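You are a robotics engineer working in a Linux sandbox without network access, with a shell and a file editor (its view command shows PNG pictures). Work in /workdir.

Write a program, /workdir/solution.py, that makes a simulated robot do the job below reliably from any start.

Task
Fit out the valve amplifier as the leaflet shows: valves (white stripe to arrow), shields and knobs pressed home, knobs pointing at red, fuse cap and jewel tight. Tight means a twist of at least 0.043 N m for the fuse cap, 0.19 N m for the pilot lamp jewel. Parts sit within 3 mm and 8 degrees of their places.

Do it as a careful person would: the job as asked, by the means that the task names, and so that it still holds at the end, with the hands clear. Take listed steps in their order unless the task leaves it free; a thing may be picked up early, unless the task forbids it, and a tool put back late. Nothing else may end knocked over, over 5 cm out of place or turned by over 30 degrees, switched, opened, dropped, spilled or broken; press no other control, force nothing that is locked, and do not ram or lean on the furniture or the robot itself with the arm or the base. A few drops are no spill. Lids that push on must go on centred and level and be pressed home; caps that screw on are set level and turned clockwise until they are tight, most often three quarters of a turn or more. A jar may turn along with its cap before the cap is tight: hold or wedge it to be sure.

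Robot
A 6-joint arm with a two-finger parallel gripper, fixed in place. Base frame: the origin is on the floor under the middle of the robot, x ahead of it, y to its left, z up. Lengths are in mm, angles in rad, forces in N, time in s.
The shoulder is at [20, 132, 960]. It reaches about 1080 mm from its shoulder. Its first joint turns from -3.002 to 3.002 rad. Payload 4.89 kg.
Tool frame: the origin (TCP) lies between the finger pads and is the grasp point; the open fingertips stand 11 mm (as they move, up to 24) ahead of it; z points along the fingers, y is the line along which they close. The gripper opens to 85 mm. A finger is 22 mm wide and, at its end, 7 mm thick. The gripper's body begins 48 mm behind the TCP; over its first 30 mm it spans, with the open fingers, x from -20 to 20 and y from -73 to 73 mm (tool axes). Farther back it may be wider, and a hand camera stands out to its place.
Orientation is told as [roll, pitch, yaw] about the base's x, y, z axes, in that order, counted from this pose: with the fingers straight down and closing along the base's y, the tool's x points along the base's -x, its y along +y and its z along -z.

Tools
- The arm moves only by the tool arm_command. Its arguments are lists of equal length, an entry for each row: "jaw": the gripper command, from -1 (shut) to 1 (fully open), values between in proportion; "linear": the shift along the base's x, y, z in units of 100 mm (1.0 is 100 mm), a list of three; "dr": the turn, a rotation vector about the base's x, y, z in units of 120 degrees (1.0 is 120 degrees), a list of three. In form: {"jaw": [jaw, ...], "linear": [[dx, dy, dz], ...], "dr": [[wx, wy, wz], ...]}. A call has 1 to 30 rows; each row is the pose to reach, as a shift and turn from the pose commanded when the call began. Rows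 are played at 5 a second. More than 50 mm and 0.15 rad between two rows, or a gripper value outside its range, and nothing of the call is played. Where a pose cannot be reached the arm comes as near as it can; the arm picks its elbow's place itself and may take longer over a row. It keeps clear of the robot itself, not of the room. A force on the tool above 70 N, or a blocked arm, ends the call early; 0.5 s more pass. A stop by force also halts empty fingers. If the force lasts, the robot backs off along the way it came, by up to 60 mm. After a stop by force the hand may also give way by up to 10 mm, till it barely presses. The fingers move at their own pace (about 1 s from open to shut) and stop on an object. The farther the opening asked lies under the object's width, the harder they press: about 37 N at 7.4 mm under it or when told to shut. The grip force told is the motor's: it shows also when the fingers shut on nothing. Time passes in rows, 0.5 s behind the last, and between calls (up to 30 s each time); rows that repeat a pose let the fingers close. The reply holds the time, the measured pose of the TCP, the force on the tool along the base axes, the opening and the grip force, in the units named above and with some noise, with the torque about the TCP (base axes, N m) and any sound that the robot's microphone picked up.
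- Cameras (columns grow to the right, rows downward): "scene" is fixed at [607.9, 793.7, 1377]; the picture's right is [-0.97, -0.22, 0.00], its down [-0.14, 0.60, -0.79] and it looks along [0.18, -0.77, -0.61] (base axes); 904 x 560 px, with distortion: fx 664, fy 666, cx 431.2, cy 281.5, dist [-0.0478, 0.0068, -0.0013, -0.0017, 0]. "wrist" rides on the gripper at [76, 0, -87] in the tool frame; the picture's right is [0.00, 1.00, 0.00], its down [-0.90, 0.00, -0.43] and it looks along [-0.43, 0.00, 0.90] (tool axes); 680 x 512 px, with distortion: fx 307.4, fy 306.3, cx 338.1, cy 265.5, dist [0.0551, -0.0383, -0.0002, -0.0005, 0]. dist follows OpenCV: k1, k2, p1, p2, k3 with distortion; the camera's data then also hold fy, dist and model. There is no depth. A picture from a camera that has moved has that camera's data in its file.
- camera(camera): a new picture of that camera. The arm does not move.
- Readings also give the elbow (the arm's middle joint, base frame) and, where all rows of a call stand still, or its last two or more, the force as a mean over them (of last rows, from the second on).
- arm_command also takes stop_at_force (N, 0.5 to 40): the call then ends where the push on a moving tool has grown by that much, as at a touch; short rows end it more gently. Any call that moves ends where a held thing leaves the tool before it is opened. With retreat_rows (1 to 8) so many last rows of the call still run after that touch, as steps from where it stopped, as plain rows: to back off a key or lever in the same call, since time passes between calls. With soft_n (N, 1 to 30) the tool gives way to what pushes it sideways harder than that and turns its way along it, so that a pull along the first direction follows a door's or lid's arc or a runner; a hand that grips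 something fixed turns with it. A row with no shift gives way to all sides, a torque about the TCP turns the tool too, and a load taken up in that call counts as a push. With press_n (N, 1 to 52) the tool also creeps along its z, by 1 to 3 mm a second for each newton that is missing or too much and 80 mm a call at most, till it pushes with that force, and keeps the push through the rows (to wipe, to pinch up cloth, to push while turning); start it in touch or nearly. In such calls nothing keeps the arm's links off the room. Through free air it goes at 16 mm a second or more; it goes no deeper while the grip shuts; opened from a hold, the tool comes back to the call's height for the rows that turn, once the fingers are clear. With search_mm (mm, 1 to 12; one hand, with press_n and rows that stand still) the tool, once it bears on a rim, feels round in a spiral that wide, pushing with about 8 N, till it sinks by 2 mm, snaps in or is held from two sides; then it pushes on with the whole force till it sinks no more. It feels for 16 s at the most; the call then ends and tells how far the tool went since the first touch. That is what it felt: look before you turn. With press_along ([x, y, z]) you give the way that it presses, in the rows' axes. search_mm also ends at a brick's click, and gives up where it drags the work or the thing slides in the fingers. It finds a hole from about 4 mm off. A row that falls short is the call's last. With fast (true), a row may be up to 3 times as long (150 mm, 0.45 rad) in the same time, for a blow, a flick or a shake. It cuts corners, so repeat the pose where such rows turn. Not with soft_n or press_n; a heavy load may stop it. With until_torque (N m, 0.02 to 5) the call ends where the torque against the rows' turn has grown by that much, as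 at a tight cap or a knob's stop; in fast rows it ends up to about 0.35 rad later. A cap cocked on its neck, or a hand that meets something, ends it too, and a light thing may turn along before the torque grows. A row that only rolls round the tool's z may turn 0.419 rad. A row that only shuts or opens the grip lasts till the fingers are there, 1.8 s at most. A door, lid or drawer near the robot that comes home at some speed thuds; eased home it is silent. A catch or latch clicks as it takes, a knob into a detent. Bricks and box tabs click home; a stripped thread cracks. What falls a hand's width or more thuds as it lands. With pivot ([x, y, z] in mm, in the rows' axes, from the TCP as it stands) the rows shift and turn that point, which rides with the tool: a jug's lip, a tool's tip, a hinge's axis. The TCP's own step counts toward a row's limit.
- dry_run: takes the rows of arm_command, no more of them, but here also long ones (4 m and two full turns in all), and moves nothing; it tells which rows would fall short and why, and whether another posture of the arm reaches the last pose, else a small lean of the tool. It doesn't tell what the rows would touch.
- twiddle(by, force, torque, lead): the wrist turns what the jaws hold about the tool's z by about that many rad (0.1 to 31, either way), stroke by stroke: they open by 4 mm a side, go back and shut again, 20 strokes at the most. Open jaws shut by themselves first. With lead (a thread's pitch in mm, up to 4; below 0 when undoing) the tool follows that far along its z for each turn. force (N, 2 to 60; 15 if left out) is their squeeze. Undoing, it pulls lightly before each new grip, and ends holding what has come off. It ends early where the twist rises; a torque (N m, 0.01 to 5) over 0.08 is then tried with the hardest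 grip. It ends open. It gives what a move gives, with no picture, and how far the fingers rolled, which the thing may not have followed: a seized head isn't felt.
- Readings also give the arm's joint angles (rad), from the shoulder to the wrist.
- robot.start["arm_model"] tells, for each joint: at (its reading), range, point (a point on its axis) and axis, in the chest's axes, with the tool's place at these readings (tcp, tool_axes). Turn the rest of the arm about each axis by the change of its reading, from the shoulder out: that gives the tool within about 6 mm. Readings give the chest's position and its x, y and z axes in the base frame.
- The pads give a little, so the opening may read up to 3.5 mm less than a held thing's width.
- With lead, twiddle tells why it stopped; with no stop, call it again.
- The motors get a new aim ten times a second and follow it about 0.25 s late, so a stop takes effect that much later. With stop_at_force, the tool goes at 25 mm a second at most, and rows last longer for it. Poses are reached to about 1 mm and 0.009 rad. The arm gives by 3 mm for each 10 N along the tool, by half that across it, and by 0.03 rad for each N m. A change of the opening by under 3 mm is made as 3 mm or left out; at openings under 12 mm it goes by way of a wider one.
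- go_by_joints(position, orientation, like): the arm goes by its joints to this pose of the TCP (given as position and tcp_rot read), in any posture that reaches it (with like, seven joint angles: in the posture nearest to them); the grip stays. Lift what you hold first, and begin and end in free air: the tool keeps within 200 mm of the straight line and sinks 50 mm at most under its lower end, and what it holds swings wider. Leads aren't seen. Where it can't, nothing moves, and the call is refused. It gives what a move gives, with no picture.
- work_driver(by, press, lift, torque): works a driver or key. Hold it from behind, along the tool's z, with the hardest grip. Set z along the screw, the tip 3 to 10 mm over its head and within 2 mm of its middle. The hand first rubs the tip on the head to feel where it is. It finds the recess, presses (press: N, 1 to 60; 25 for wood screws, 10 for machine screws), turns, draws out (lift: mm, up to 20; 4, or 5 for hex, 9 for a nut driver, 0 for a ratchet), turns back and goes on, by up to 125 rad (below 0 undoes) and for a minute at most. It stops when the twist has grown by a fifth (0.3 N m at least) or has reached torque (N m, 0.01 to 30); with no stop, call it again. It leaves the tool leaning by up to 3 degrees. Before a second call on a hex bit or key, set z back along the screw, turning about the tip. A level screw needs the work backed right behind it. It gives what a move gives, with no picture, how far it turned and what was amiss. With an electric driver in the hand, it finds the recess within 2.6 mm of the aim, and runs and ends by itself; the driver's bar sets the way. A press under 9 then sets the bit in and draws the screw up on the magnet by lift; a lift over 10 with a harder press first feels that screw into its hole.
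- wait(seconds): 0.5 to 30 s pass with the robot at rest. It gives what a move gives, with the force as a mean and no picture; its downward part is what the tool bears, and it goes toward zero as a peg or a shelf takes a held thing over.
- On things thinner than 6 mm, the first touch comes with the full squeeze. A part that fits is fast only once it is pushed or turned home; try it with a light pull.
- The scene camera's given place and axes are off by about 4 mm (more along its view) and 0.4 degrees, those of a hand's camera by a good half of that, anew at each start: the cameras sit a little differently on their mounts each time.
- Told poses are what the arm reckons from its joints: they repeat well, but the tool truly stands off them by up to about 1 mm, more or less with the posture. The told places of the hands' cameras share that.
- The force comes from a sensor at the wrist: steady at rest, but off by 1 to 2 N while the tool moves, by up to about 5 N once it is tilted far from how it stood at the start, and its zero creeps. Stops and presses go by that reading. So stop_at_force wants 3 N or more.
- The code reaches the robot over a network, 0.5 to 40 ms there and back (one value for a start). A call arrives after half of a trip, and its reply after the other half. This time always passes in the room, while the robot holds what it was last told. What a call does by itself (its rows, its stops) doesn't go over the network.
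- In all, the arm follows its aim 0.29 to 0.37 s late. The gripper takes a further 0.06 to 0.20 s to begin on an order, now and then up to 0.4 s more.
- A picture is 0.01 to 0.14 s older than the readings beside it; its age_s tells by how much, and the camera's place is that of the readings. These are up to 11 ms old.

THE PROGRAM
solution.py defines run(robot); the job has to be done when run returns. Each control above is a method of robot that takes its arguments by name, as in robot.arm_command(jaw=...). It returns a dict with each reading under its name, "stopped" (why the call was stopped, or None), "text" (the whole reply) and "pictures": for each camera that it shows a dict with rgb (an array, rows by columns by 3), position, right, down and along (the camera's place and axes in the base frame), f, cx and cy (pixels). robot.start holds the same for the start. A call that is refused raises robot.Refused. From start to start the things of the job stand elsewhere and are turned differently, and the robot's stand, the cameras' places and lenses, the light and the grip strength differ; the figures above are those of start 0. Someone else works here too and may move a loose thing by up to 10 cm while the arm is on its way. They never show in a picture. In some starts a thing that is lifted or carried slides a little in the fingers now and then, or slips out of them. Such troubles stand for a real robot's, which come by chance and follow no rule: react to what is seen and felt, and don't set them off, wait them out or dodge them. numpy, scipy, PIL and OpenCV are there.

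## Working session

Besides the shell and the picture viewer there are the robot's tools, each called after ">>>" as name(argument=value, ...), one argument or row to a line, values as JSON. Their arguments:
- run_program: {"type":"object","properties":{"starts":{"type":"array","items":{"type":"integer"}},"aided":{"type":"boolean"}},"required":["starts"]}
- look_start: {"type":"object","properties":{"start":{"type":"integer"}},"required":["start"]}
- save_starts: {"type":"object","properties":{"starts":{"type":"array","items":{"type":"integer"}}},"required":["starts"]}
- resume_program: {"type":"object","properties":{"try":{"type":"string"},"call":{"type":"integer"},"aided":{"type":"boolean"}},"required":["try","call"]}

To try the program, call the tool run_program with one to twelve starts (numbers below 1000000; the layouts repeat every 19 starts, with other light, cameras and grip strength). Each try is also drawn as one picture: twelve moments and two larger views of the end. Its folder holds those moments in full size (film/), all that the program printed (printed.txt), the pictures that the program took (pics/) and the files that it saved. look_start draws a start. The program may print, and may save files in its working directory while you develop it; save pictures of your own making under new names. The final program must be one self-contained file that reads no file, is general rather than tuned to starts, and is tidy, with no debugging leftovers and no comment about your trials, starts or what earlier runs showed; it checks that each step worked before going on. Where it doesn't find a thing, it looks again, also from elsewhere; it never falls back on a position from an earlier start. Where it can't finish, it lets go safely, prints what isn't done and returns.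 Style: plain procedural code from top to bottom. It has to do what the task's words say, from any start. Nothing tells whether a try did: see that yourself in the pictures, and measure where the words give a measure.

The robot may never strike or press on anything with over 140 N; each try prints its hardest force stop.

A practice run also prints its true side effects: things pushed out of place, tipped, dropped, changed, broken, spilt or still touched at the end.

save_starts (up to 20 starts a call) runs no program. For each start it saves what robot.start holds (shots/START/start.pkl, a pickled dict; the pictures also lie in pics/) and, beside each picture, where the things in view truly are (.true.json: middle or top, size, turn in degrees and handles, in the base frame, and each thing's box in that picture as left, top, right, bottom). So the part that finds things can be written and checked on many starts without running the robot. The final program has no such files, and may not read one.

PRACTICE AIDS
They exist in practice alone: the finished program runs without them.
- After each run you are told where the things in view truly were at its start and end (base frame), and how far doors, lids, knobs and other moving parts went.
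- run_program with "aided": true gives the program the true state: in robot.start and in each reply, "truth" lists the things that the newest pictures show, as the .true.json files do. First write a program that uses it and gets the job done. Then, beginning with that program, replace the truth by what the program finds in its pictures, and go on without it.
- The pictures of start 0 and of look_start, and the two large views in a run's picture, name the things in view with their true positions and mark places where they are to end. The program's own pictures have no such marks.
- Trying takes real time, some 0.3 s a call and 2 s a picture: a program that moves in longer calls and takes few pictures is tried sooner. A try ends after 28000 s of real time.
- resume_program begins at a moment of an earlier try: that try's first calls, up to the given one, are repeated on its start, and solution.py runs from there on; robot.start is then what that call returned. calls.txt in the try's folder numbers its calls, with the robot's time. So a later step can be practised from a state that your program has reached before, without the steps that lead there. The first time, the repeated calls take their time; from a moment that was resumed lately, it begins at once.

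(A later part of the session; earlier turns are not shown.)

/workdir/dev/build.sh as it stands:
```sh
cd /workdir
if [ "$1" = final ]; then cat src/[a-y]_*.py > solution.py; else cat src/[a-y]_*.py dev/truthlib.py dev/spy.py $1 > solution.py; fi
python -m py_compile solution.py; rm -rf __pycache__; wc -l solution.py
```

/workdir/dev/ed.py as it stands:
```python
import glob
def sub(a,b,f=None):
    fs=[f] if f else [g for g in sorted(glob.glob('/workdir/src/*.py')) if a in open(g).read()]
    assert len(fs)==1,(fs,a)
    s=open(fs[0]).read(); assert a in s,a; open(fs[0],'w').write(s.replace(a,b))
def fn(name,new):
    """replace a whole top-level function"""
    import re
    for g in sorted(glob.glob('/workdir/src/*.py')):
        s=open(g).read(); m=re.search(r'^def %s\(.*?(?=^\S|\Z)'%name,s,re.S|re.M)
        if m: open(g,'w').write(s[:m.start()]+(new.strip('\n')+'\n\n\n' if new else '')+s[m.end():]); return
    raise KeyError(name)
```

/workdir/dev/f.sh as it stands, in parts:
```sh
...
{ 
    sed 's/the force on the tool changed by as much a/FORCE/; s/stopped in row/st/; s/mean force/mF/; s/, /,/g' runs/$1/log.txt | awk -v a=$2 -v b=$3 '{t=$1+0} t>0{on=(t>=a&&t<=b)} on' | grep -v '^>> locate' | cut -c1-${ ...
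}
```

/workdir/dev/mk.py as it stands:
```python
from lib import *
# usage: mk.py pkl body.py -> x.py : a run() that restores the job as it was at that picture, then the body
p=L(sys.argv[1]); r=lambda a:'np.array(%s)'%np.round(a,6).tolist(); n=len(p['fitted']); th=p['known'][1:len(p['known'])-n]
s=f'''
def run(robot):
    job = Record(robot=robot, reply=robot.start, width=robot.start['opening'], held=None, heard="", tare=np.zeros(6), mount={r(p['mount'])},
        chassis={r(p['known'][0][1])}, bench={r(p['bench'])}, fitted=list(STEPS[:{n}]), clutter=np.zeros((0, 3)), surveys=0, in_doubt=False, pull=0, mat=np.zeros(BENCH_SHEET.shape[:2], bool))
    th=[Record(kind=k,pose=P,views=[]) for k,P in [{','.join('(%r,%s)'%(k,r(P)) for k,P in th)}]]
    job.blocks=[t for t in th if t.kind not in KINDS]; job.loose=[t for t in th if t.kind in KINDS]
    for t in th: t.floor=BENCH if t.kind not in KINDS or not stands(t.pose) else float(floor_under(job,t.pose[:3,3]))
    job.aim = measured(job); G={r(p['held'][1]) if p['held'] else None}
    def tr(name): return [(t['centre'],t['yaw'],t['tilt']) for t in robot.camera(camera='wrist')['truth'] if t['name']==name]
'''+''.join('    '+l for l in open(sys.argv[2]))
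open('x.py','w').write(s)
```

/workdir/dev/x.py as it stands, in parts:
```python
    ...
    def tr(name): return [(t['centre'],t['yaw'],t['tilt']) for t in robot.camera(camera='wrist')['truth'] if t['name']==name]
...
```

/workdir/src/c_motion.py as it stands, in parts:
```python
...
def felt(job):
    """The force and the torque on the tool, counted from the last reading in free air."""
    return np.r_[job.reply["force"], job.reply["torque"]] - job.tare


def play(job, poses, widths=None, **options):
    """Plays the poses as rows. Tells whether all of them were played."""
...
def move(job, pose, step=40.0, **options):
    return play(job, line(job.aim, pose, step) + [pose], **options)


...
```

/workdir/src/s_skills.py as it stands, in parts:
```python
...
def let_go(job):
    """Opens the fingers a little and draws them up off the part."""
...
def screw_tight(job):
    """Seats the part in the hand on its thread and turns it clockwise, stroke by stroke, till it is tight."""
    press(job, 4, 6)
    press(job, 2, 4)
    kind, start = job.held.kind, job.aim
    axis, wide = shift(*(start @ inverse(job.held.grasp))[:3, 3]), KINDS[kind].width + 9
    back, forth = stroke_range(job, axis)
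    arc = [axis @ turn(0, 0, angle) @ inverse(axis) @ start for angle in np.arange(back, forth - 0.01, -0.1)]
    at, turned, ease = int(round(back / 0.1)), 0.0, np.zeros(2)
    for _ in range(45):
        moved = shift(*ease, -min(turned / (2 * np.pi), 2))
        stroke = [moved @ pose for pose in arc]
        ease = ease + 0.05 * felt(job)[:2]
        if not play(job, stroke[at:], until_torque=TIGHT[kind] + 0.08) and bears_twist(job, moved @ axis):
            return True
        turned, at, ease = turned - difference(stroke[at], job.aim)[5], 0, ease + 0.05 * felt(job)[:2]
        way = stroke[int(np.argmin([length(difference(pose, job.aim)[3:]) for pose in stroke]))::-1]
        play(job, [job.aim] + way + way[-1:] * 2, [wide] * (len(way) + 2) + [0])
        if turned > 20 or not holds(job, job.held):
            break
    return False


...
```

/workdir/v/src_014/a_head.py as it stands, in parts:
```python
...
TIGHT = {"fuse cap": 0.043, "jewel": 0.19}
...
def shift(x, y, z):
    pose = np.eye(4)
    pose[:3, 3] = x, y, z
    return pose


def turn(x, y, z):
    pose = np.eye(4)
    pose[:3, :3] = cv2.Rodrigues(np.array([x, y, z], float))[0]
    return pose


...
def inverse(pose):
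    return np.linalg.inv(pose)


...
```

>>> run_program(
  starts=[38,41,43,45,48,49,50,52,54,55,56,33],
  aided=true,
)

```text
start 38: the program ran to its end; ended at 938 s after 377 calls; force stops 0; side effects: none; picture: runs/020_start38/film.png
truly, at the start (base frame, mm): amplifier chassis middle [856.0, 202.0, 801.0], turned 87.0 degrees; mains fuse middle [686.0, 50.0, 760.0], turned -84.0 degrees; preamp valve middle [706.0, 303.0, 781.0], turned -66.0 degrees; preamp valve middle [705.0, 123.0, 781.0], turned -126.0 degrees; valve shield middle [794.0, -62.0, 773.0], turned -118.0 degrees; valve shield middle [680.0, -184.0, 773.0], turned -76.0 degrees; power valve middle [707.0, 363.0, 790.0], turned -106.0 degrees; power valve middle [705.0, 183.0, 790.0], turned -51.0 degrees; rectifier valve middle [706.0, 243.0, 797.0], turned -116.0 degrees; fuse cap middle [639.0, 144.0, 748.0], turned -155.0 degrees; pilot lamp jewel middle [618.0, -61.0, 748.0], turned -74.0 degrees; pointer knob middle [640.0, 361.0, 748.0], turned -46.0 degrees; pointer knob middle [634.0, 288.0, 748.0], turned -139.0 degrees; pointer knob middle [641.0, 206.0, 748.0], turned -16.0 degrees; valve block middle [706.0, 243.0, 750.0], turned -91.0 degrees; fuse block middle [686.0, 50.0, 748.0], turned -84.0 degrees
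truly, at the end (base frame, mm): amplifier chassis middle [856.0, 202.0, 801.0], turned 87.0 degrees; mains fuse middle [686.0, 50.0, 760.0], turned -84.0 degrees; valve shield middle [853.0, 127.0, 829.0], turned -175.0 degrees; valve shield middle [850.0, 57.0, 829.0], turned -59.0 degrees; power valve middle [857.0, 197.0, 830.0], turned 88.0 degrees; power valve middle [900.0, 304.0, 812.0], turned -76.0 degrees; rectifier valve middle [706.0, 243.0, 797.0], turned -116.0 degrees; fuse cap middle [639.0, 144.0, 748.0], turned -155.0 degrees; pilot lamp jewel middle [618.0, -61.0, 748.0], turned -74.0 degrees; pointer knob middle [640.0, 361.0, 748.0], turned -46.0 degrees; pointer knob middle [634.0, 288.0, 748.0], turned -139.0 degrees; pointer knob middle [641.0, 206.0, 748.0], turned -16.0 degrees; valve block middle [706.0, 243.0, 750.0], turned -91.0 degrees; fuse block middle [686.0, 50.0, 748.0], turned -84.0 degrees; white patch lead middle [705.0, 550.0, 743.0]
Not done: part 6 of 13, a power valve.
Not done: part 7 of 13, a rectifier valve.
Not done: part 8 of 13, a fuse.
Not done: part 9 of 13, a fuse cap.
Not done: part 10 of 13, a jewel.
Not done: part 11 of 13, a knob.
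Not done: part 12 of 13, a knob.
Not done: part 13 of 13, a knob.
inhand preamp valve [-0.7  1.3 -0.4  4.   0.8] 143.3; notthere shield [-88.6  -4.3   0.   -0.    0. ] 199.8; FAILED shield 199.8; survey 233.8 ; 358.6 travel<carry stopped in row 21: the held thing left the tool; the commanded pose is now the measured one; FAILED power valve 361.9; survey 396.2 ; misplaced power valve [903.  514.7 753.5] t0 err [  -3.2 -209.    29.   -76.    91. ]; gone power valve [  -3.2 -209.    29.   -76.    91. ] 415.5; survey 446.6 ; misplaced power valve [896.7 696.2 756.1] t91 err [   1.6 -361.1   56.5   -0.    -0.1]; gone power valve [   0.8 -376.1   56.5   -0.    -0.1] 465.9; survey 498.0 ; misplaced power valve [894.8 729.2 756.1] t91 err [   3.3 -394.1   56.5   -0.    -0.1]; gone power valve [   3.3 -394.1   56.5   -0.    -0.1] 520.7; survey 598.1 ; misplaced power valve [895.8 693.3 756.1] t91 err [   2.3 -358.2   56.5   -0.    -0.1]; gone power valve [   2. | cpu 255

start 41: the program ran to its end; ended at 777 s after 350 calls; force stops 0; side effects: none; picture: runs/020_start41/film.png
truly, at the start (base frame, mm): amplifier chassis middle [752.0, -363.0, 801.0], turned -135.0 degrees; mains fuse middle [539.0, -194.0, 760.0], turned -143.0 degrees; preamp valve middle [772.0, -175.0, 773.0], turned -76.0 degrees; preamp valve middle [592.0, -310.0, 781.0], turned -167.0 degrees; valve shield middle [498.0, -324.0, 773.0], turned -157.0 degrees; valve shield middle [550.0, -583.0, 773.0], turned 171.0 degrees; power valve middle [821.0, -70.0, 755.0], turned -38.0 degrees; power valve middle [632.0, -265.0, 790.0], turned -92.0 degrees; rectifier valve middle [671.0, -220.0, 797.0], turned -157.0 degrees; fuse cap middle [476.0, -400.0, 748.0], turned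 -126.0 degrees; pilot lamp jewel middle [416.0, -347.0, 748.0], turned -14.0 degrees; pointer knob middle [681.0, -56.0, 748.0], turned 120.0 degrees; pointer knob middle [641.0, -110.0, 748.0], turned -165.0 degrees; pointer knob middle [582.0, -142.0, 748.0], turned -87.0 degrees; fuse block middle [539.0, -194.0, 748.0], turned -143.0 degrees; valve block middle [671.0, -220.0, 750.0], turned -132.0 degrees
truly, at the end (base frame, mm): amplifier chassis middle [752.0, -363.0, 801.0], turned -135.0 degrees; preamp valve middle [806.0, -311.0, 821.0], turned -135.0 degrees; preamp valve middle [856.0, -262.0, 821.0], turned -137.0 degrees; valve shield middle [855.0, -261.0, 829.0], turned -144.0 degrees; valve shield middle [805.0, -311.0, 829.0], turned -68.0 degrees; power valve middle [709.0, -406.0, 830.0], turned -133.0 degrees; power valve middle [756.0, -360.0, 830.0], turned -134.0 degrees; rectifier valve middle [656.0, -458.0, 837.0], turned -133.0 degrees; fuse cap middle [614.0, -415.0, 818.0], turned -158.0 degrees; pilot lamp jewel middle [664.0, -366.0, 806.0], turned 0.0 degrees; pointer knob middle [719.0, -315.0, 807.0], turned -136.0 degrees; pointer knob middle [765.0, -270.0, 807.0], turned -137.0 degrees; pointer knob middle [811.0, -224.0, 807.0], turned -136.0 degrees; fuse block middle [539.0, -194.0, 748.0], turned -143.0 degrees; valve block middle [671.0, -220.0, 750.0], turned -132.0 degrees
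aside pre ; notthere shield [-49.3  27.4   0.    0.    0. ] 203.5; FAILED shield 203.5; survey 238.3 ; aside pow  | cpu 76

start 43: the program ran to its end; ended at 1263 s after 532 calls; force stops 0; side effects: none; picture: runs/020_start43/film.png
truly, at the start (base frame, mm): amplifier chassis middle [843.0, -137.0, 801.0], turned 81.0 degrees; mains fuse middle [600.0, -222.0, 760.0], turned -85.0 degrees; preamp valve middle [662.0, 30.0, 781.0], turned -65.0 degrees; preamp valve middle [662.0, -150.0, 781.0], turned -125.0 degrees; valve shield middle [676.0, -270.0, 773.0], turned -61.0 degrees; valve shield middle [685.0, -379.0, 773.0], turned 81.0 degrees; power valve middle [823.0, 145.0, 755.0], turned -173.0 degrees; power valve middle [662.0, -90.0, 790.0], turned -50.0 degrees; rectifier valve middle [662.0, -30.0, 797.0], turned -115.0 degrees; fuse cap middle [617.0, -288.0, 748.0], turned -70.0 degrees; pilot lamp jewel middle [592.0, -359.0, 748.0], turned 111.0 degrees; pointer knob middle [688.0, 173.0, 748.0], turned -4.0 degrees; pointer knob middle [593.0, 69.0, 748.0], turned 49.0 degrees; pointer knob middle [589.0, -94.0, 748.0], turned 5.0 degrees; white patch lead middle [655.0, 300.0, 743.0]; yellow patch lead middle [655.0, 400.0, 743.0]
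truly, at the end (base frame, mm): amplifier chassis middle [844.0, -138.0, 801.0], turned 81.0 degrees; valve shield middle [832.0, -212.0, 829.0], turned -117.0 degrees; valve shield middle [821.0, -281.0, 829.0], turned 102.0 degrees; power valve middle [854.0, -79.0, 830.0], turned 78.0 degrees; power valve middle [843.0, -143.0, 830.0], turned 82.0 degrees; rectifier valve middle [866.0, -4.0, 837.0], turned 81.0 degrees; fuse cap middle [924.0, -14.0, 816.0], turned -50.0 degrees; pilot lamp jewel middle [913.0, -83.0, 806.0], turned 142.0 degrees; pointer knob middle [688.0, 173.0, 748.0], turned -4.0 degrees; pointer knob middle [593.0, 69.0, 748.0], turned 49.0 degrees; pointer knob middle [589.0, -94.0, 748.0], turned 5.0 degrees; valve block middle [662.0, -30.0, 750.0], turned -90.0 degrees; fuse block middle [600.0, -222.0, 748.0], turned -85.0 degrees
Not done: part 10 of 13, a jewel.
Not done: part 11 of 13, a knob.
Not done: part 12 of 13, a knob.
Not done: part 13 of 13, a knob.
inhand preamp valve [ 0.6 -1.3  0.6  4.1  0.7] 143.7; aside pow ; 721.3 travel<carry stopped in row 5: the held thing left the tool; the commanded pose is now the measured one; FAILED jewel 723.7; survey 793.4 ['jewel']; survey 830.5 ; gone jewel [-2.9 -0.8  2.5  0.   0. ] 841.9; survey 913.1 ; gone jewel [-3.3 -1.9  2.5  0.   0. ] 924.4; survey 957.4 ; gone jewel [-3.3 -2.   2.5  0.   0. ] 968.8; survey 1001.6 ; misplaced knob [686.8 169.5 740. ] t0 err [   0.4    5.4    0.  -178.3    0. ]; misplaced jewel [915.8 -80.3 795. ] t0 err [-3.8 -3.4  2.5  0.   0. ]; gone jewel [-3.8 -3.4  2.5  0.   0. ] 1011.2; survey 1044.0 ; gone jewel [-3.  -0.8  2.5  0.   0. ] 1053.2; survey 1122.7 ['jewel']; survey 1162.0 ; gone jewel [-3.3 -2.3  2.5  0.   0. ] 1174.1; survey 1246.4 ; misplaced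 jewel [915.5 -80.7 795. ] t0 err [-3.5 -3.1  2.5  0.   0. ]; gone jewel [-3.5 -3.1  2.5  0.   0. ] 1258.3 | cpu 149

start 45: the program ran to its end; ended at 1522 s after 648 calls; force stops 0; side effects: none; picture: runs/020_start45/film.png
truly, at the start (base frame, mm): amplifier chassis middle [918.0, 264.0, 801.0], turned 95.0 degrees; mains fuse middle [696.0, 181.0, 760.0], turned -83.0 degrees; preamp valve middle [762.0, 330.0, 781.0], turned -65.0 degrees; preamp valve middle [762.0, 150.0, 781.0], turned -125.0 degrees; valve shield middle [759.0, 50.0, 773.0], turned 117.0 degrees; valve shield middle [915.0, -33.0, 773.0], turned 89.0 degrees; power valve middle [669.0, 475.0, 755.0], turned 5.0 degrees; power valve middle [762.0, 210.0, 790.0], turned -50.0 degrees; rectifier valve middle [762.0, 270.0, 797.0], turned -115.0 degrees; fuse cap middle [710.0, 119.0, 748.0], turned -86.0 degrees; pilot lamp jewel middle [706.0, -37.0, 748.0], turned 55.0 degrees; pointer knob middle [767.0, 465.0, 748.0], turned 132.0 degrees; pointer knob middle [674.0, 376.0, 748.0], turned -147.0 degrees; pointer knob middle [678.0, 323.0, 748.0], turned -2.0 degrees; fuse block middle [696.0, 181.0, 748.0], turned -83.0 degrees; valve block middle [762.0, 270.0, 750.0], turned -90.0 degrees
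truly, at the end (base frame, mm): amplifier chassis middle [883.0, 258.0, 801.0], turned 94.0 degrees; preamp valve middle [888.0, 184.0, 821.0], turned 94.0 degrees; valve shield middle [888.0, 184.0, 829.0], turned 47.0 degrees; valve shield middle [892.0, 114.0, 829.0], turned 86.0 degrees; power valve middle [883.0, 253.0, 830.0], turned 96.0 degrees; power valve middle [879.0, 318.0, 830.0], turned 97.0 degrees; rectifier valve middle [875.0, 393.0, 838.0], turned 96.0 degrees; fuse cap middle [933.0, 397.0, 816.0], turned -77.0 degrees; pilot lamp jewel middle [938.0, 327.0, 807.0], turned 97.0 degrees; pointer knob middle [767.0, 465.0, 748.0], turned 132.0 degrees; pointer knob middle [945.0, 188.0, 807.0], turned 92.0 degrees; pointer knob middle [949.0, 123.0, 807.0], turned 93.0 degrees; fuse block middle [696.0, 181.0, 748.0], turned -83.0 degrees; valve block middle [756.0, 268.0, 750.0], turned -88.0 degrees
Not done: part 13 of 13, a knob.
pull 37; aside kno ; aside kno ; aside fus ; survey 223.4 ; inhand preamp valve [ 0.8  0.8  0.1  5.2 -0.2] 268.2; aside pow ; inhand power valve [ 3.1 -0.9 -0.   1.3 -0.3] 499.2; aside pow ; inhand power valve [ 2.7 -2.7  0.1  3.   0.8] 582.6; FAILED rectifier valve 697.3; inhand rectifier valve [ 2.7  1.9 -0.   0.1  1.9] 722.8; aside kno DOUBT; survey 1157.3 ; aside kno DOUBT; survey 1200.2 ; aside kno DOUBT; survey 1243.5 ; aside kno DOUBT; survey 1286.8 ; aside kno DOUBT; survey 1330.0 ; aside kno DOUBT; survey 1373.8 ; aside kno DOUBT; survey 1417.6 ; aside kno DOUBT; survey 1461.8 ; aside kno DOUBT; survey 1505.2 ; aside kno DOUBT | cpu 168

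start 48: the program ran to its end; ended at 1101 s after 460 calls; force stops 0; side effects: none; picture: runs/020_start48/film.png
truly, at the start (base frame, mm): amplifier chassis middle [985.0, 148.0, 801.0], turned 90.0 degrees; mains fuse middle [697.0, 188.0, 760.0], turned -97.0 degrees; preamp valve middle [889.0, 373.0, 774.0], turned -157.0 degrees; preamp valve middle [762.0, 150.0, 781.0], turned -125.0 degrees; valve shield middle [766.0, 70.0, 773.0], turned -96.0 degrees; valve shield middle [832.0, -32.0, 773.0], turned -128.0 degrees; power valve middle [752.0, 459.0, 755.0], turned 54.0 degrees; power valve middle [762.0, 210.0, 790.0], turned -50.0 degrees; rectifier valve middle [847.0, 269.0, 758.0], turned 59.0 degrees; fuse cap middle [834.0, 29.0, 748.0], turned -52.0 degrees; pilot lamp jewel middle [754.0, 12.0, 748.0], turned -108.0 degrees; pointer knob middle [784.0, 534.0, 748.0], turned -170.0 degrees; pointer knob middle [689.0, 330.0, 748.0], turned -158.0 degrees; pointer knob middle [688.0, 266.0, 748.0], turned -32.0 degrees; fuse block middle [697.0, 188.0, 748.0], turned -97.0 degrees; valve block middle [762.0, 270.0, 750.0], turned -90.0 degrees
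truly, at the end (base frame, mm): amplifier chassis middle [966.0, 144.0, 801.0], turned 89.0 degrees; preamp valve middle [964.0, 69.0, 821.0], turned 90.0 degrees; valve shield middle [964.0, 69.0, 829.0], turned -169.0 degrees; valve shield middle [962.0, -1.0, 829.0], turned -131.0 degrees; power valve middle [968.0, 204.0, 830.0], turned 91.0 degrees; power valve middle [966.0, 139.0, 830.0], turned 91.0 degrees; rectifier valve middle [970.0, 279.0, 837.0], turned 89.0 degrees; fuse cap middle [1029.0, 277.0, 816.0], turned -12.0 degrees; pilot lamp jewel middle [1027.0, 207.0, 806.0], turned -86.0 degrees; pointer knob middle [1020.0, 3.0, 807.0], turned 88.0 degrees; pointer knob middle [1021.0, 68.0, 807.0], turned 87.0 degrees; pointer knob middle [1023.0, 132.0, 807.0], turned 89.0 degrees; fuse block middle [697.0, 188.0, 748.0], turned -97.0 degrees; valve block middle [762.0, 270.0, 750.0], turned -90.0 degrees
pull 67; aside shi ; aside rec ; aside fus ; survey 223.6 ; aside pow ; 1097.1 move<push_chassis_back stopped in row 5: the held thing left the tool; the commanded pose is now the measured one | cpu 90

start 49: the program ran to its end; ended at 1028 s after 495 calls; force stops 0; side effects: none; picture: runs/020_start49/film.png
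truly, at the start (base frame, mm): amplifier chassis middle [931.0, 341.0, 801.0], turned 87.0 degrees; mains fuse middle [642.0, 195.0, 760.0], turned -97.0 degrees; preamp valve middle [771.0, 236.0, 774.0], turned -6.0 degrees; preamp valve middle [739.0, 71.0, 755.0], turned 178.0 degrees; valve shield middle [818.0, 108.0, 773.0], turned 62.0 degrees; valve shield middle [805.0, 8.0, 773.0], turned -162.0 degrees; power valve middle [620.0, 386.0, 755.0], turned 88.0 degrees; power valve middle [712.0, 210.0, 790.0], turned -50.0 degrees; rectifier valve middle [712.0, 270.0, 797.0], turned -115.0 degrees; fuse cap middle [720.0, -14.0, 748.0], turned -128.0 degrees; pilot lamp jewel middle [671.0, -8.0, 748.0], turned -83.0 degrees; pointer knob middle [783.0, 376.0, 748.0], turned 104.0 degrees; pointer knob middle [645.0, 443.0, 748.0], turned 56.0 degrees; pointer knob middle [627.0, 307.0, 748.0], turned -32.0 degrees; fuse block middle [642.0, 195.0, 748.0], turned -97.0 degrees; valve block middle [712.0, 270.0, 750.0], turned -90.0 degrees
truly, at the end (base frame, mm): amplifier chassis middle [931.0, 341.0, 801.0], turned 87.0 degrees; mains fuse middle [642.0, 196.0, 760.0], turned -96.0 degrees; preamp valve middle [927.0, 267.0, 821.0], turned 87.0 degrees; valve shield middle [926.0, 267.0, 829.0], turned 28.0 degrees; valve shield middle [922.0, 197.0, 829.0], turned -145.0 degrees; power valve middle [930.0, 336.0, 830.0], turned 86.0 degrees; power valve middle [935.0, 401.0, 830.0], turned 85.0 degrees; rectifier valve middle [938.0, 476.0, 838.0], turned 87.0 degrees; fuse cap middle [720.0, -14.0, 748.0], turned -128.0 degrees; pilot lamp jewel middle [671.0, -8.0, 748.0], turned -83.0 degrees; pointer knob middle [627.0, 75.0, 748.0], turned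 84.0 degrees; pointer knob middle [719.0, -110.0, 748.0], turned 89.0 degrees; pointer knob middle [621.0, 316.0, 748.0], turned 88.0 degrees; valve block middle [712.0, 270.0, 750.0], turned -90.0 degrees; fuse block middle [642.0, 196.0, 748.0], turned -98.0 degrees; white patch lead middle [705.0, 600.0, 743.0]
Not done: part 8 of 13, a fuse.
Not done: part 9 of 13, a fuse cap.
Not done: part 10 of 13, a jewel.
Not done: part 11 of 13, a knob.
Not done: part 12 of 13, a knob.
Not done: part 13 of 13, a knob.
pull 117; aside pre ; aside pow ; aside kno ; aside kno ; aside kno ; aside kno ; aside kno ; aside kno ; aside kno ; aside kno ; aside kno ; aside kno ; aside pre ; inhand rectifier valve [ 1.   1.6 -1.9 -0.5  4.8] 749.5; aside fus ; aside fus ; aside fus ; aside fus ; aside fus ; aside fus ; aside fus ; aside fus ; aside fus ; aside fus  | cpu 85

start 50: the program ran to its end; ended at 927 s after 379 calls; force stops 0; side effects: none; picture: runs/020_start50/film.png
truly, at the start (base frame, mm): amplifier chassis middle [794.0, 271.0, 801.0], turned 87.0 degrees; mains fuse middle [522.0, 211.0, 760.0], turned -90.0 degrees; preamp valve middle [615.0, 406.0, 781.0], turned -67.0 degrees; preamp valve middle [663.0, 203.0, 765.0], turned -99.0 degrees; valve shield middle [658.0, 19.0, 773.0], turned -91.0 degrees; valve shield middle [547.0, -9.0, 773.0], turned -167.0 degrees; power valve middle [619.0, 554.0, 755.0], turned 171.0 degrees; power valve middle [611.0, 286.0, 790.0], turned -52.0 degrees; rectifier valve middle [671.0, 343.0, 782.0], turned -26.0 degrees; fuse cap middle [528.0, 152.0, 748.0], turned -58.0 degrees; pilot lamp jewel middle [583.0, 119.0, 748.0], turned 158.0 degrees; pointer knob middle [560.0, 539.0, 748.0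], turned -44.0 degrees; pointer knob middle [531.0, 390.0, 748.0], turned -118.0 degrees; pointer knob middle [547.0, 297.0, 748.0], turned -32.0 degrees
truly, at the end (base frame, mm): amplifier chassis middle [794.0, 271.0, 801.0], turned 87.0 degrees; preamp valve middle [787.0, 126.0, 821.0], turned 86.0 degrees; preamp valve middle [790.0, 196.0, 821.0], turned 90.0 degrees; valve shield middle [787.0, 126.0, 829.0], turned -80.0 degrees; valve shield middle [790.0, 196.0, 829.0], turned 129.0 degrees; power valve middle [797.0, 331.0, 830.0], turned 89.0 degrees; power valve middle [794.0, 266.0, 830.0], turned 89.0 degrees; rectifier valve middle [800.0, 406.0, 837.0], turned 86.0 degrees; fuse cap middle [860.0, 403.0, 816.0], turned -115.0 degrees; pilot lamp jewel middle [857.0, 333.0, 807.0], turned 162.0 degrees; pointer knob middle [847.0, 193.0, 807.0], turned 87.0 degrees; pointer knob middle [844.0, 128.0, 807.0], turned 89.0 degrees; pointer knob middle [850.0, 258.0, 807.0], turned 85.0 degrees; fuse block middle [522.0, 211.0, 748.0], turned -90.0 degrees; valve block middle [613.0, 346.0, 750.0], turned -92.0 degrees; white patch lead middle [605.0, 650.0, 743.0]
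aside pre ; aside pow ; aside rec ; aside kno  | cpu 65

start 52: the program ran to its end; ended at 975 s after 405 calls; force stops 0; side effects: none; picture: runs/020_start52/film.png
truly, at the start (base frame, mm): amplifier chassis middle [878.0, 291.0, 801.0], turned 94.0 degrees; mains fuse middle [570.0, 263.0, 760.0], turned -92.0 degrees; preamp valve middle [688.0, 379.0, 781.0], turned -76.0 degrees; preamp valve middle [654.0, 202.0, 781.0], turned -136.0 degrees; valve shield middle [738.0, 46.0, 773.0], turned -54.0 degrees; valve shield middle [658.0, 12.0, 773.0], turned -84.0 degrees; power valve middle [764.0, 546.0, 755.0], turned -127.0 degrees; power valve middle [665.0, 261.0, 790.0], turned -61.0 degrees; rectifier valve middle [677.0, 320.0, 797.0], turned -126.0 degrees; fuse cap middle [575.0, 179.0, 748.0], turned -68.0 degrees; pilot lamp jewel middle [572.0, 105.0, 748.0], turned -68.0 degrees; pointer knob middle [650.0, 553.0, 748.0], turned -109.0 degrees; pointer knob middle [574.0, 464.0, 748.0], turned 151.0 degrees; pointer knob middle [582.0, 359.0, 748.0], turned 141.0 degrees
truly, at the end (base frame, mm): amplifier chassis middle [864.0, 288.0, 801.0], turned 93.0 degrees; preamp valve middle [870.0, 214.0, 821.0], turned 93.0 degrees; preamp valve middle [874.0, 144.0, 821.0], turned 94.0 degrees; valve shield middle [869.0, 213.0, 829.0], turned -120.0 degrees; valve shield middle [873.0, 144.0, 829.0], turned -79.0 degrees; power valve middle [860.0, 348.0, 830.0], turned 96.0 degrees; power valve middle [865.0, 283.0, 830.0], turned 94.0 degrees; rectifier valve middle [857.0, 423.0, 837.0], turned 93.0 degrees; fuse cap middle [916.0, 427.0, 816.0], turned -63.0 degrees; pilot lamp jewel middle [920.0, 357.0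, 807.0], turned -49.0 degrees; pointer knob middle [922.0, 282.0, 807.0], turned 94.0 degrees; pointer knob middle [926.0, 217.0, 807.0], turned 91.0 degrees; pointer knob middle [930.0, 152.0, 807.0], turned 93.0 degrees; fuse block middle [570.0, 263.0, 748.0], turned -92.0 degrees; valve block middle [677.0, 320.0, 750.0], turned -101.0 degrees; white patch lead middle [655.0, 650.0, 743.0]
pull 12; survey 121.7 ; aside pow ; aside pow  | cpu 77

start 54: the program ran to its end; ended at 699 s after 304 calls; force stops 0; side effects: none; picture: runs/020_start54/film.png
truly, at the start (base frame, mm): amplifier chassis middle [937.0, 299.0, 801.0], turned -86.0 degrees; mains fuse middle [676.0, 188.0, 760.0], turned -90.0 degrees; preamp valve middle [762.0, 330.0, 781.0], turned -65.0 degrees; preamp valve middle [762.0, 150.0, 781.0], turned -125.0 degrees; valve shield middle [861.0, 46.0, 773.0], turned 6.0 degrees; valve shield middle [840.0, -43.0, 773.0], turned -18.0 degrees; power valve middle [785.0, 482.0, 755.0], turned -169.0 degrees; power valve middle [762.0, 210.0, 790.0], turned -50.0 degrees; rectifier valve middle [762.0, 270.0, 797.0], turned -115.0 degrees; fuse cap middle [801.0, 36.0, 748.0], turned 48.0 degrees; pilot lamp jewel middle [696.0, -7.0, 748.0], turned 150.0 degrees; pointer knob middle [679.0, 388.0, 748.0], turned -17.0 degrees; pointer knob middle [683.0, 311.0, 748.0], turned -128.0 degrees; pointer knob middle [680.0, 248.0, 748.0], turned -108.0 degrees; fuse block middle [676.0, 188.0, 748.0], turned -90.0 degrees; valve block middle [762.0, 270.0, 750.0], turned -90.0 degrees
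truly, at the end (base frame, mm): amplifier chassis middle [937.0, 299.0, 801.0], turned -86.0 degrees; preamp valve middle [927.0, 443.0, 821.0], turned -86.0 degrees; preamp valve middle [932.0, 374.0, 821.0], turned -82.0 degrees; valve shield middle [932.0, 373.0, 829.0], turned 37.0 degrees; valve shield middle [927.0, 443.0, 829.0], turned 31.0 degrees; power valve middle [942.0, 239.0, 830.0], turned -84.0 degrees; power valve middle [937.0, 304.0, 830.0], turned -86.0 degrees; rectifier valve middle [947.0, 164.0, 837.0], turned -84.0 degrees; fuse cap middle [887.0, 160.0, 816.0], turned 52.0 degrees; pilot lamp jewel middle [882.0, 230.0, 807.0], turned 168.0 degrees; pointer knob middle [870.0, 434.0, 807.0], turned -85.0 degrees; pointer knob middle [875.0, 369.0, 807.0], turned -86.0 degrees; pointer knob middle [879.0, 305.0, 807.0], turned -87.0 degrees; valve block middle [762.0, 270.0, 750.0], turned -90.0 degrees; fuse block middle [677.0, 188.0, 748.0], turned -90.0 degrees; white patch lead middle [755.0, 600.0, 743.0]
inhand preamp valve [ 0.7 -1.  -0.6  4.1 -0.3] 131.4; aside pow  | cpu 53

start 55: the program ran to its end; ended at 1478 s after 681 calls; force stops 0; side effects: none; picture: runs/020_start55/film.png
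truly, at the start (base frame, mm): amplifier chassis middle [831.0, 330.0, 801.0], turned 92.0 degrees; mains fuse middle [524.0, 249.0, 760.0], turned -78.0 degrees; preamp valve middle [614.0, 411.0, 781.0], turned -55.0 degrees; preamp valve middle [643.0, 233.0, 781.0], turned -115.0 degrees; valve shield middle [627.0, 88.0, 773.0], turned -17.0 degrees; valve shield middle [580.0, 12.0, 773.0], turned -171.0 degrees; power valve middle [687.0, 480.0, 755.0], turned 104.0 degrees; power valve middle [633.0, 292.0, 790.0], turned -40.0 degrees; rectifier valve middle [623.0, 351.0, 797.0], turned -105.0 degrees; fuse cap middle [614.0, 168.0, 748.0], turned -14.0 degrees; pilot lamp jewel middle [549.0, 79.0, 748.0], turned 16.0 degrees; pointer knob middle [625.0, 560.0, 748.0], turned 151.0 degrees; pointer knob middle [525.0, 396.0, 748.0], turned -134.0 degrees; pointer knob middle [505.0, 328.0, 748.0], turned 69.0 degrees; fuse block middle [524.0, 249.0, 748.0], turned -78.0 degrees; valve block middle [623.0, 351.0, 750.0], turned -80.0 degrees
truly, at the end (base frame, mm): amplifier chassis middle [831.0, 330.0, 801.0], turned 91.0 degrees; preamp valve middle [833.0, 255.0, 821.0], turned 91.0 degrees; preamp valve middle [835.0, 185.0, 821.0], turned 92.0 degrees; valve shield middle [833.0, 255.0, 829.0], turned -98.0 degrees; valve shield middle [835.0, 185.0, 829.0], turned -142.0 degrees; power valve middle [830.0, 390.0, 830.0], turned 92.0 degrees; power valve middle [831.0, 325.0, 830.0], turned 91.0 degrees; rectifier valve middle [829.0, 465.0, 838.0], turned 90.0 degrees; fuse cap middle [887.0, 467.0, 818.0], turned -152.0 degrees; pilot lamp jewel middle [889.0, 397.0, 806.0], turned 37.0 degrees; pointer knob middle [625.0, 560.0, 748.0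], turned 151.0 degrees; pointer knob middle [525.0, 396.0, 748.0], turned -134.0 degrees; pointer knob middle [505.0, 328.0, 748.0], turned 69.0 degrees; valve block middle [623.0, 351.0, 750.0], turned -80.0 degrees; fuse block middle [524.0, 249.0, 748.0], turned -78.0 degrees; white patch lead middle [605.0, 650.0, 743.0]
Not done: part 10 of 13, a jewel.
Not done: part 11 of 13, a knob.
Not done: part 12 of 13, a knob.
Not done: part 13 of 13, a knob.
288.0 move<take stopped in row 4: the held thing left the tool; the commanded pose is now the measured one; aside pow DOUBT; survey 321.9 ; aside pow ; aside pow ; inhand rectifier valve [-1.2 -0.2 -1.5  0.4  3.7] 479.4; 773.3 travel<carry stopped in row 5: the held thing left the tool; the commanded pose is now the measured one; FAILED jewel 775.7; survey 843.0 ; 865.4 travel<carry stopped in row 3: the held thing left the tool; the commanded pose is now the measured one; FAILED jewel 867.9; survey 937.0 ; 960.6 travel<carry stopped in row 6: the held thing left the tool; the commanded pose is now the measured one; FAILED jewel 963.0; survey 995.2 ; 1016.7 travel<carry stopped in row 3: the held thing left the tool; the commanded pose is now the measured one; FAILED jewel 1019.4; survey 1087.2 ; 1110.0 travel<carry stopped in row 3: the held thing left the tool; the commanded pose is no | cpu 195

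start 56: the program ran to its end; ended at 852 s after 362 calls; force stops 0; side effects: none; picture: runs/020_start56/film.png
truly, at the start (base frame, mm): amplifier chassis middle [888.0, 7.0, 801.0], turned -90.0 degrees; mains fuse middle [622.0, 62.0, 760.0], turned -83.0 degrees; preamp valve middle [706.0, 183.0, 781.0], turned -65.0 degrees; preamp valve middle [706.0, 3.0, 781.0], turned -125.0 degrees; valve shield middle [705.0, -79.0, 773.0], turned -85.0 degrees; valve shield middle [779.0, -219.0, 773.0], turned 18.0 degrees; power valve middle [841.0, 357.0, 755.0], turned -19.0 degrees; power valve middle [706.0, 63.0, 790.0], turned -50.0 degrees; rectifier valve middle [706.0, 123.0, 797.0], turned -115.0 degrees; fuse cap middle [615.0, -59.0, 748.0], turned -76.0 degrees; pilot lamp jewel middle [662.0, -147.0, 748.0], turned 163.0 degrees; pointer knob middle [764.0, 298.0, 748.0], turned 28.0 degrees; pointer knob middle [623.0, 246.0, 748.0], turned -118.0 degrees; pointer knob middle [634.0, 148.0, 748.0], turned -15.0 degrees
truly, at the end (base frame, mm): amplifier chassis middle [888.0, 7.0, 801.0], turned -90.0 degrees; preamp valve middle [888.0, 82.0, 821.0], turned -91.0 degrees; preamp valve middle [888.0, 152.0, 821.0], turned -90.0 degrees; valve shield middle [888.0, 152.0, 829.0], turned -53.0 degrees; valve shield middle [888.0, 82.0, 829.0], turned -2.0 degrees; power valve middle [888.0, -53.0, 830.0], turned -88.0 degrees; power valve middle [888.0, 12.0, 830.0], turned -89.0 degrees; rectifier valve middle [888.0, -128.0, 837.0], turned -90.0 degrees; fuse cap middle [828.0, -128.0, 816.0], turned -144.0 degrees; pilot lamp jewel middle [828.0, -58.0, 806.0], turned -177.0 degrees; pointer knob middle [830.0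, 17.0, 807.0], turned -89.0 degrees; pointer knob middle [831.0, 147.0, 807.0], turned -91.0 degrees; pointer knob middle [830.0, 82.0, 807.0], turned -91.0 degrees; fuse block middle [622.0, 61.0, 748.0], turned -83.0 degrees; valve block middle [706.0, 123.0, 750.0], turned -90.0 degrees
aside pow ; aside pow ; notthere fuse cap [-9.9 56.5  0.  -0.   0. ] 465.9; FAILED fuse cap 465.9; survey 500.0  | cpu 62

start 33: the program ran to its end; ended at 1041 s after 439 calls; force stops 0; side effects: none; picture: runs/020_start33/film.png
truly, at the start (base frame, mm): amplifier chassis middle [878.0, 291.0, 801.0], turned 94.0 degrees; mains fuse middle [570.0, 263.0, 760.0], turned -92.0 degrees; preamp valve middle [688.0, 379.0, 781.0], turned -76.0 degrees; preamp valve middle [654.0, 202.0, 781.0], turned -136.0 degrees; valve shield middle [738.0, 46.0, 773.0], turned -54.0 degrees; valve shield middle [658.0, 12.0, 773.0], turned -84.0 degrees; power valve middle [764.0, 546.0, 755.0], turned -127.0 degrees; power valve middle [665.0, 261.0, 790.0], turned -61.0 degrees; rectifier valve middle [677.0, 320.0, 797.0], turned -126.0 degrees; fuse cap middle [575.0, 179.0, 748.0], turned -68.0 degrees; pilot lamp jewel middle [572.0, 105.0, 748.0], turned -68.0 degrees; pointer knob middle [650.0, 553.0, 748.0], turned -109.0 degrees; pointer knob middle [574.0, 464.0, 748.0], turned 151.0 degrees; pointer knob middle [582.0, 359.0, 748.0], turned 141.0 degrees; fuse block middle [570.0, 263.0, 748.0], turned -92.0 degrees
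truly, at the end (base frame, mm): amplifier chassis middle [866.0, 288.0, 801.0], turned 93.0 degrees; preamp valve middle [871.0, 214.0, 821.0], turned 92.0 degrees; preamp valve middle [875.0, 144.0, 821.0], turned 94.0 degrees; valve shield middle [870.0, 214.0, 829.0], turned -120.0 degrees; valve shield middle [875.0, 144.0, 829.0], turned -79.0 degrees; power valve middle [863.0, 348.0, 830.0], turned 97.0 degrees; power valve middle [866.0, 283.0, 830.0], turned 93.0 degrees; rectifier valve middle [858.0, 423.0, 837.0], turned 94.0 degrees; fuse cap middle [918.0, 427.0, 817.0], turned -58.0 degrees; pilot lamp jewel middle [922.0, 357.0, 806.0], turned -54.0 degrees; pointer knob middle [924.0, 282.0, 807.0], turned 93.0 degrees; pointer knob middle [927.0, 217.0, 807.0], turned 92.0 degrees; pointer knob middle [931.0, 152.0, 807.0], turned 96.0 degrees; fuse block middle [570.0, 263.0, 748.0], turned -92.0 degrees; valve block middle [677.0, 322.0, 750.0], turned -101.0 degrees
pull 12; survey 124.2 ; inhand preamp valve [ 2.7  2.3  0.2  0.3 -0.3] 227.1; inhand shield [ 1.3  2.8 -0.4 -0.  -0.4] 304.8; inhand power valve [ 2.4  2.3 -0.3 -0.7 -0.4] 348.8; aside pow ; aside pow ; inhand rectifier valve [ 1.1  0.9  0.4 -0.3  4.8] 534.0; FAILED rectifier valve 593.8; inhand rectifier valve [ 2.9  1.6 -0.4  1.  -0.1] 619.5 | cpu 83
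```

```bash
cd /workdir; g(){ sed -n "/===== $2/,/carry_out/p" runs/$1/log.txt | sed 's/the force on the tool changed by as much a/FORCE/; s/stopped in row/st/; s/, /,/g; s/until_torque//; s/screw_tight<fit/scr/' | grep -v "take\|PIC\|>>\|look" | cut -c1-135; }; g 020_start41 "fuse cap"; echo; g 020_start55 "fuse cap" | tail -5; echo; g 020_start43 jewel | sed -n '18,42p'
```

```text
===== fuse cap (135,-60,13)
517.5 travel<carry 12  [614.0,-415.6,864.5] e [-0.2,0.1,0.0] 0.009 F [-1.2,0.1,0.2] Tz 0.01 op 19.6 
INHAND [ 0.7  0.6 -0.  -0.  -0.5]
518.7 move<feel_into 2  [614.1,-415.4,862.6] e [0.0,0.6,0.1] 0.009 F [-1.2,0.1,0.7] Tz 0.02 op 19.6 
521.1 feel_into<fit 10 {'stop_at_force': 5} [614.0,-416.2,837.7] e [-0.1,-0.2,4.2] 0.008 F [-1.0,-0.2,0.5] Tz 0.02 op 19.6 st 9: FORCEs
523.0 press<screw_tight 6 {'press_n': 4} [614.0,-416.2,837.7] e [-0.0,0.1,0.0] 0.002 F [-1.3,0.3,3.3] Tz 0.0 op 19.6 
524.5 press<screw_tight 4 {'press_n': 2} [614.0,-416.2,837.7] e [0.0,-0.0,0.0] 0.0 F [-1.3,0.4,3.0] Tz 0.01 op 19.6 
526.6 scr 7 {'': 0.123} [613.1,-416.4,837.7] e [-0.9,-0.1,0.0] 0.007 F [-0.6,-0.3,3.2] Tz 0.02 op 19.6 
532.5 scr 19  [613.8,-415.5,836.8] e [-0.0,0.6,-0.9] 0.009 F [-0.8,3.0,-0.1] Tz -0.01 op 19.2 
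533.6 scr 16 {'': 0.123} [613.8,-415.5,836.7] e [-0.3,0.8,-0.9] 1.478 F [-0.9,0.8,-0.3] Tz 0.01 op 19.2 st 3: the torque grew by the am
534.6 move<bears_twist 2  [613.8,-415.5,836.7] e [-0.0,-0.0,0.0] 0.005 F [-1.3,-0.1,0.1] Tz 0.0 op 19.2 
535.7 move<bears_twist 2  [613.8,-415.5,836.7] e [-0.0,-0.0,0.0] 0.004 F [-0.6,-0.3,-0.3] Tz -0.01 op 19.2 
536.8 move<bears_twist 2  [613.8,-415.6,836.7] e [-0.1,-0.1,0.0] 0.006 F [-1.5,-1.0,0.3] Tz 0.0 op 19.2 
537.9 set_fingers<let_go 1  [613.8,-415.5,836.7] e [-0.1,0.0,0.0] 0.008 F [-1.2,-0.2,0.1] Tz 0.01 op 28.1 
539.0 let_go<fit 2  [613.5,-415.2,858.4] e [-0.4,0.3,0.2] 0.008 F [-1.4,0.2,-0.5] Tz -0.02 op 28.1 

577.7 scr 11  [882.3,465.1,837.8] e [0.0,-0.0,-1.3] 0.008 F [0.9,1.2,-0.4] Tz 0.01 op 18.8 
578.8 scr 8 {'': 0.123} [882.2,465.1,837.8] e [0.2,-3.1,-1.2] 0.702 F [0.9,0.3,-0.6] Tz 0.01 op 18.8 st 3: the torque grew by the amoun
579.7 move<bears_twist 2  [882.2,465.2,837.8] e [0.1,-0.0,0.0] 0.007 F [1.0,0.2,-0.4] Tz 0.01 op 18.8 
581.0 set_fingers<let_go 1  [882.2,465.1,837.8] e [0.1,-0.1,0.0] 0.006 F [1.3,0.2,-0.6] Tz 0.02 op 27.6 
582.0 let_go<fit 2  [882.0,465.0,859.8] e [-0.1,-0.2,0.5] 0.006 F [1.1,0.5,-1.1] Tz -0.01 op 27.6 

633.1 scr 17 {'': 0.27} [912.0,-82.6,823.6] e [0.1,0.0,-0.3] 0.006 F [4.5,0.3,0.5] Tz 0.02 op 20.2 
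639.2 scr 20  [912.1,-82.5,823.6] e [0.1,0.1,-0.3] 0.005 F [0.4,0.5,0.4] Tz 0.01 op 20.2 
643.2 scr 17 {'': 0.27} [912.0,-82.5,823.3] e [-0.0,0.2,-0.3] 0.006 F [1.3,0.0,2.9] Tz 0.01 op 20.2 
648.9 scr 20  [912.1,-82.6,822.9] e [-0.1,0.1,-0.7] 0.01 F [0.6,-0.2,0.3] Tz 0.03 op 20.2 
653.8 scr 17 {'': 0.27} [912.1,-82.6,822.7] e [0.1,0.1,-0.7] 0.003 F [0.8,0.4,0.3] Tz 0.01 op 20.2 
659.8 scr 20  [912.3,-82.7,823.5] e [0.1,-0.0,0.1] 0.01 F [0.6,-0.2,0.1] Tz 0.02 op 19.4 
662.5 scr 17 {'': 0.27} [912.2,-82.7,823.3] e [0.2,-0.0,0.2] 0.883 F [0.2,0.3,-0.1] Tz -0.12 op 19.4 st 9: the torque grew by the amoun
663.5 move<bears_twist 2  [912.2,-82.6,823.3] e [0.0,0.1,0.0] 0.016 F [0.3,0.7,0.1] Tz 0.24 op 19.4 
664.6 move<bears_twist 2  [912.2,-82.5,823.3] e [0.0,0.1,0.0] 0.003 F [0.1,0.4,0.2] Tz 0.22 op 19.4 
665.7 move<bears_twist 2  [912.2,-82.7,823.3] e [0.0,-0.1,0.0] 0.007 F [0.1,-0.3,0.2] Tz 0.29 op 20.2 
670.2 scr 13  [912.3,-82.7,823.3] e [0.1,-0.0,0.2] 0.013 F [0.3,0.3,-0.2] Tz 0.03 op 19.4 
674.3 scr 17 {'': 0.27} [912.1,-82.3,823.3] e [0.1,0.4,0.3] 0.013 F [0.3,0.1,0.2] Tz 0.46 op 19.1 
680.3 scr 20  [911.7,-83.0,822.9] e [-0.5,-0.3,-0.1] 0.015 F [0.3,-0.2,0.0] Tz 0.01 op 19.1 
684.4 scr 17 {'': 0.27} [912.2,-82.5,822.7] e [0.3,0.2,-0.3] 0.018 F [0.5,-0.5,-0.1] Tz 0.44 op 19.1 
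690.3 scr 20  [911.8,-83.0,822.8] e [-0.3,-0.2,-0.2] 0.011 F [-1.2,1.8,0.6] Tz 0.03 op 19.1 
694.4 scr 17 {'': 0.27} [912.2,-82.7,822.8] e [0.3,0.1,-0.2] 0.012 F [0.9,0.4,0.4] Tz 0.46 op 19.1 
700.1 scr 20  [911.8,-83.1,823.9] e [-0.3,-0.3,0.9] 0.015 F [-1.0,1.5,0.1] Tz 0.05 op 19.1 
704.2 scr 17 {'': 0.27} [912.3,-82.7,822.7] e [0.5,0.0,-0.3] 0.017 F [1.1,1.8,0.3] Tz 0.45 op 19.1 
709.8 scr 20  [911.7,-83.2,822.9] e [-0.3,-0.5,-0.1] 0.017 F [0.3,0.2,0.2] Tz 0.03 op 19.1 
713.9 scr 17 {'': 0.27} [912.0,-82.0,822.8] e [0.3,0.6,-0.2] 0.017 F [0.5,0.1,0.0] Tz 0.46 op 19.1 
719.6 scr 20  [912.1,-82.8,823.2] e [0.2,-0.2,0.2] 0.016 F [0.6,-0.3,0.2] Tz 0.03 op 19.1 
721.3 travel<carry 27  [911.9,-82.9,912.7] e [321.7,264.7,119.2] 1.604 F [0.4,-0.1,-0.4] Tz 0.01 op 0.0 st 5: the held thing left the t
NOTE 721.3 travel<carry st 5: the held thing left the tool; the commanded pose is now the measured one
722.6 set_fingers<let_go 1  [911.7,-83.0,913.1] e [-0.2,-0.1,0.4] 0.0 F [0.7,-0.1,0.1] Tz 0.01 op 28.8 
723.7 let_go<put_down 2  [911.8,-83.1,936.3] e [-0.3,-0.0,0.1] 0.0 F [0.9,-0.1,-0.4] Tz -0.02 op 28.8 
```

```bash
cd /workdir && grep -n " 521.1" runs/020_start41/calls.txt | cut -c1-120; cd dev; export OMP_NUM_THREADS=1; cat > e4.py <<'E'
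from ed import *
fn('bears_twist','''
def twist(job, axis):
    """The torque with which the part in the hand resists being turned clockwise about an upright axis."""
    return felt(job)[5] - np.cross((axis - job.aim)[:3, 3] / 1000, felt(job)[:3])[2]


def bears_twist(job, axis):
    """Leans on the part in the hand a little further. Tells whether it resists with more than it needs to be tight."""
    enough = TIGHT[job.held.kind] + 0.1
    for _ in range(3):
        move(job, axis @ turn(0, 0, -0.02 - TIGHT[job.held.kind] / 6) @ inverse(axis) @ job.aim)
        if twist(job, axis) > enough and move(job, job.aim) and twist(job, axis) > enough - 0.04:
            return True
    return False
''')
sub('''        if not play(job, stroke[at:], until_torque=TIGHT[kind] + 0.08) and bears_twist(job, moved @ axis):
''','''        whole = play(job, stroke[at:], until_torque=TIGHT[kind] + 0.08)
        if (not whole or twist(job, axis) > 0.07) and bears_twist(job, moved @ axis):
''')
E
python e4.py; cat > b1.py <<'E'
job.held=Record(kind='fuse cap',grasp=G); job.width=0
print(screw_tight(job),tr('fuse cap'))
axis=shift(*(job.aim@inverse(G))[:3,3]); A=job.aim
for a in (.03,.06,.1,.15,.2,.3,.4):
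    move(job,axis@turn(0,0,-a)@inverse(axis)@A); print(a,job.reply['torque'][2],tr('fuse cap')[0][1],'crack' in job.reply['text'],end='; ')
let_go(job)
E
python mk.py $(grep -B1 "INHAND \[ 0.7  0.6 -0.  -0.  -0.5" ../runs/020_start41/log.txt | head -1 | awk '{printf "../runs/020_start41/s%03dheld.pkl",$2}') b1.py; sh build.sh dev/x.py
```

```text
241:241 521.1 s arm_command
1515 solution.py
```

>>> resume_program(
  try="020_start41",
  call=241,
  aided=true,
)

```text
start 41: the program ran to its end; ended at 625 s after 43 calls; force stops 0; side effects: none; picture: runs/021_start41/film.png
truly, at the start (base frame, mm): amplifier chassis middle [752.0, -363.0, 801.0], turned -135.0 degrees; mains fuse middle [539.0, -194.0, 760.0], turned -143.0 degrees; preamp valve middle [772.0, -175.0, 773.0], turned -76.0 degrees; preamp valve middle [592.0, -310.0, 781.0], turned -167.0 degrees; valve shield middle [498.0, -324.0, 773.0], turned -157.0 degrees; valve shield middle [550.0, -583.0, 773.0], turned 171.0 degrees; power valve middle [821.0, -70.0, 755.0], turned -38.0 degrees; power valve middle [632.0, -265.0, 790.0], turned -92.0 degrees; rectifier valve middle [671.0, -220.0, 797.0], turned -157.0 degrees; fuse cap middle [476.0, -400.0, 748.0], turned -126.0 degrees; pilot lamp jewel middle [416.0, -347.0, 748.0], turned -14.0 degrees; pointer knob middle [681.0, -56.0, 748.0], turned 120.0 degrees; pointer knob middle [641.0, -110.0, 748.0], turned -165.0 degrees; pointer knob middle [582.0, -142.0, 748.0], turned -87.0 degrees; fuse block middle [539.0, -194.0, 748.0], turned -143.0 degrees; valve block middle [671.0, -220.0, 750.0], turned -132.0 degrees
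truly, at the end (base frame, mm): amplifier chassis middle [752.0, -363.0, 801.0], turned -135.0 degrees; preamp valve middle [806.0, -311.0, 821.0], turned -135.0 degrees; preamp valve middle [855.0, -262.0, 821.0], turned -137.0 degrees; valve shield middle [855.0, -261.0, 829.0], turned -144.0 degrees; valve shield middle [805.0, -311.0, 829.0], turned -68.0 degrees; power valve middle [709.0, -406.0, 830.0], turned -133.0 degrees; power valve middle [756.0, -360.0, 830.0], turned -134.0 degrees; rectifier valve middle [656.0, -458.0, 837.0], turned -133.0 degrees; fuse cap middle [614.0, -415.0, 816.0], turned -121.0 degrees; pilot lamp jewel middle [416.0, -347.0, 748.0], turned -14.0 degrees; pointer knob middle [681.0, -56.0, 748.0], turned 120.0 degrees; pointer knob middle [641.0, -110.0, 748.0], turned -165.0 degrees; pointer knob middle [582.0, -142.0, 748.0], turned -87.0 degrees; valve block middle [671.0, -220.0, 750.0], turned -132.0 degrees; fuse block middle [539.0, -194.0, 748.0], turned -143.0 degrees; leaflet middle [915.0, -590.0, 963.0], turned -134.0 degrees
True [([614.0, -415.0, 816.0], -122.0, 0)]
0.03 0.3 -122.0 False; 0.06 0.37 -122.0 False; 0.1 0.44 -123.0 False; 0.15 0.39 -122.0 False; 0.2 0.37 -122.0 False; 0.3 0.29 -122.0 False; 0.4 0.25 -122.0 False;
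```

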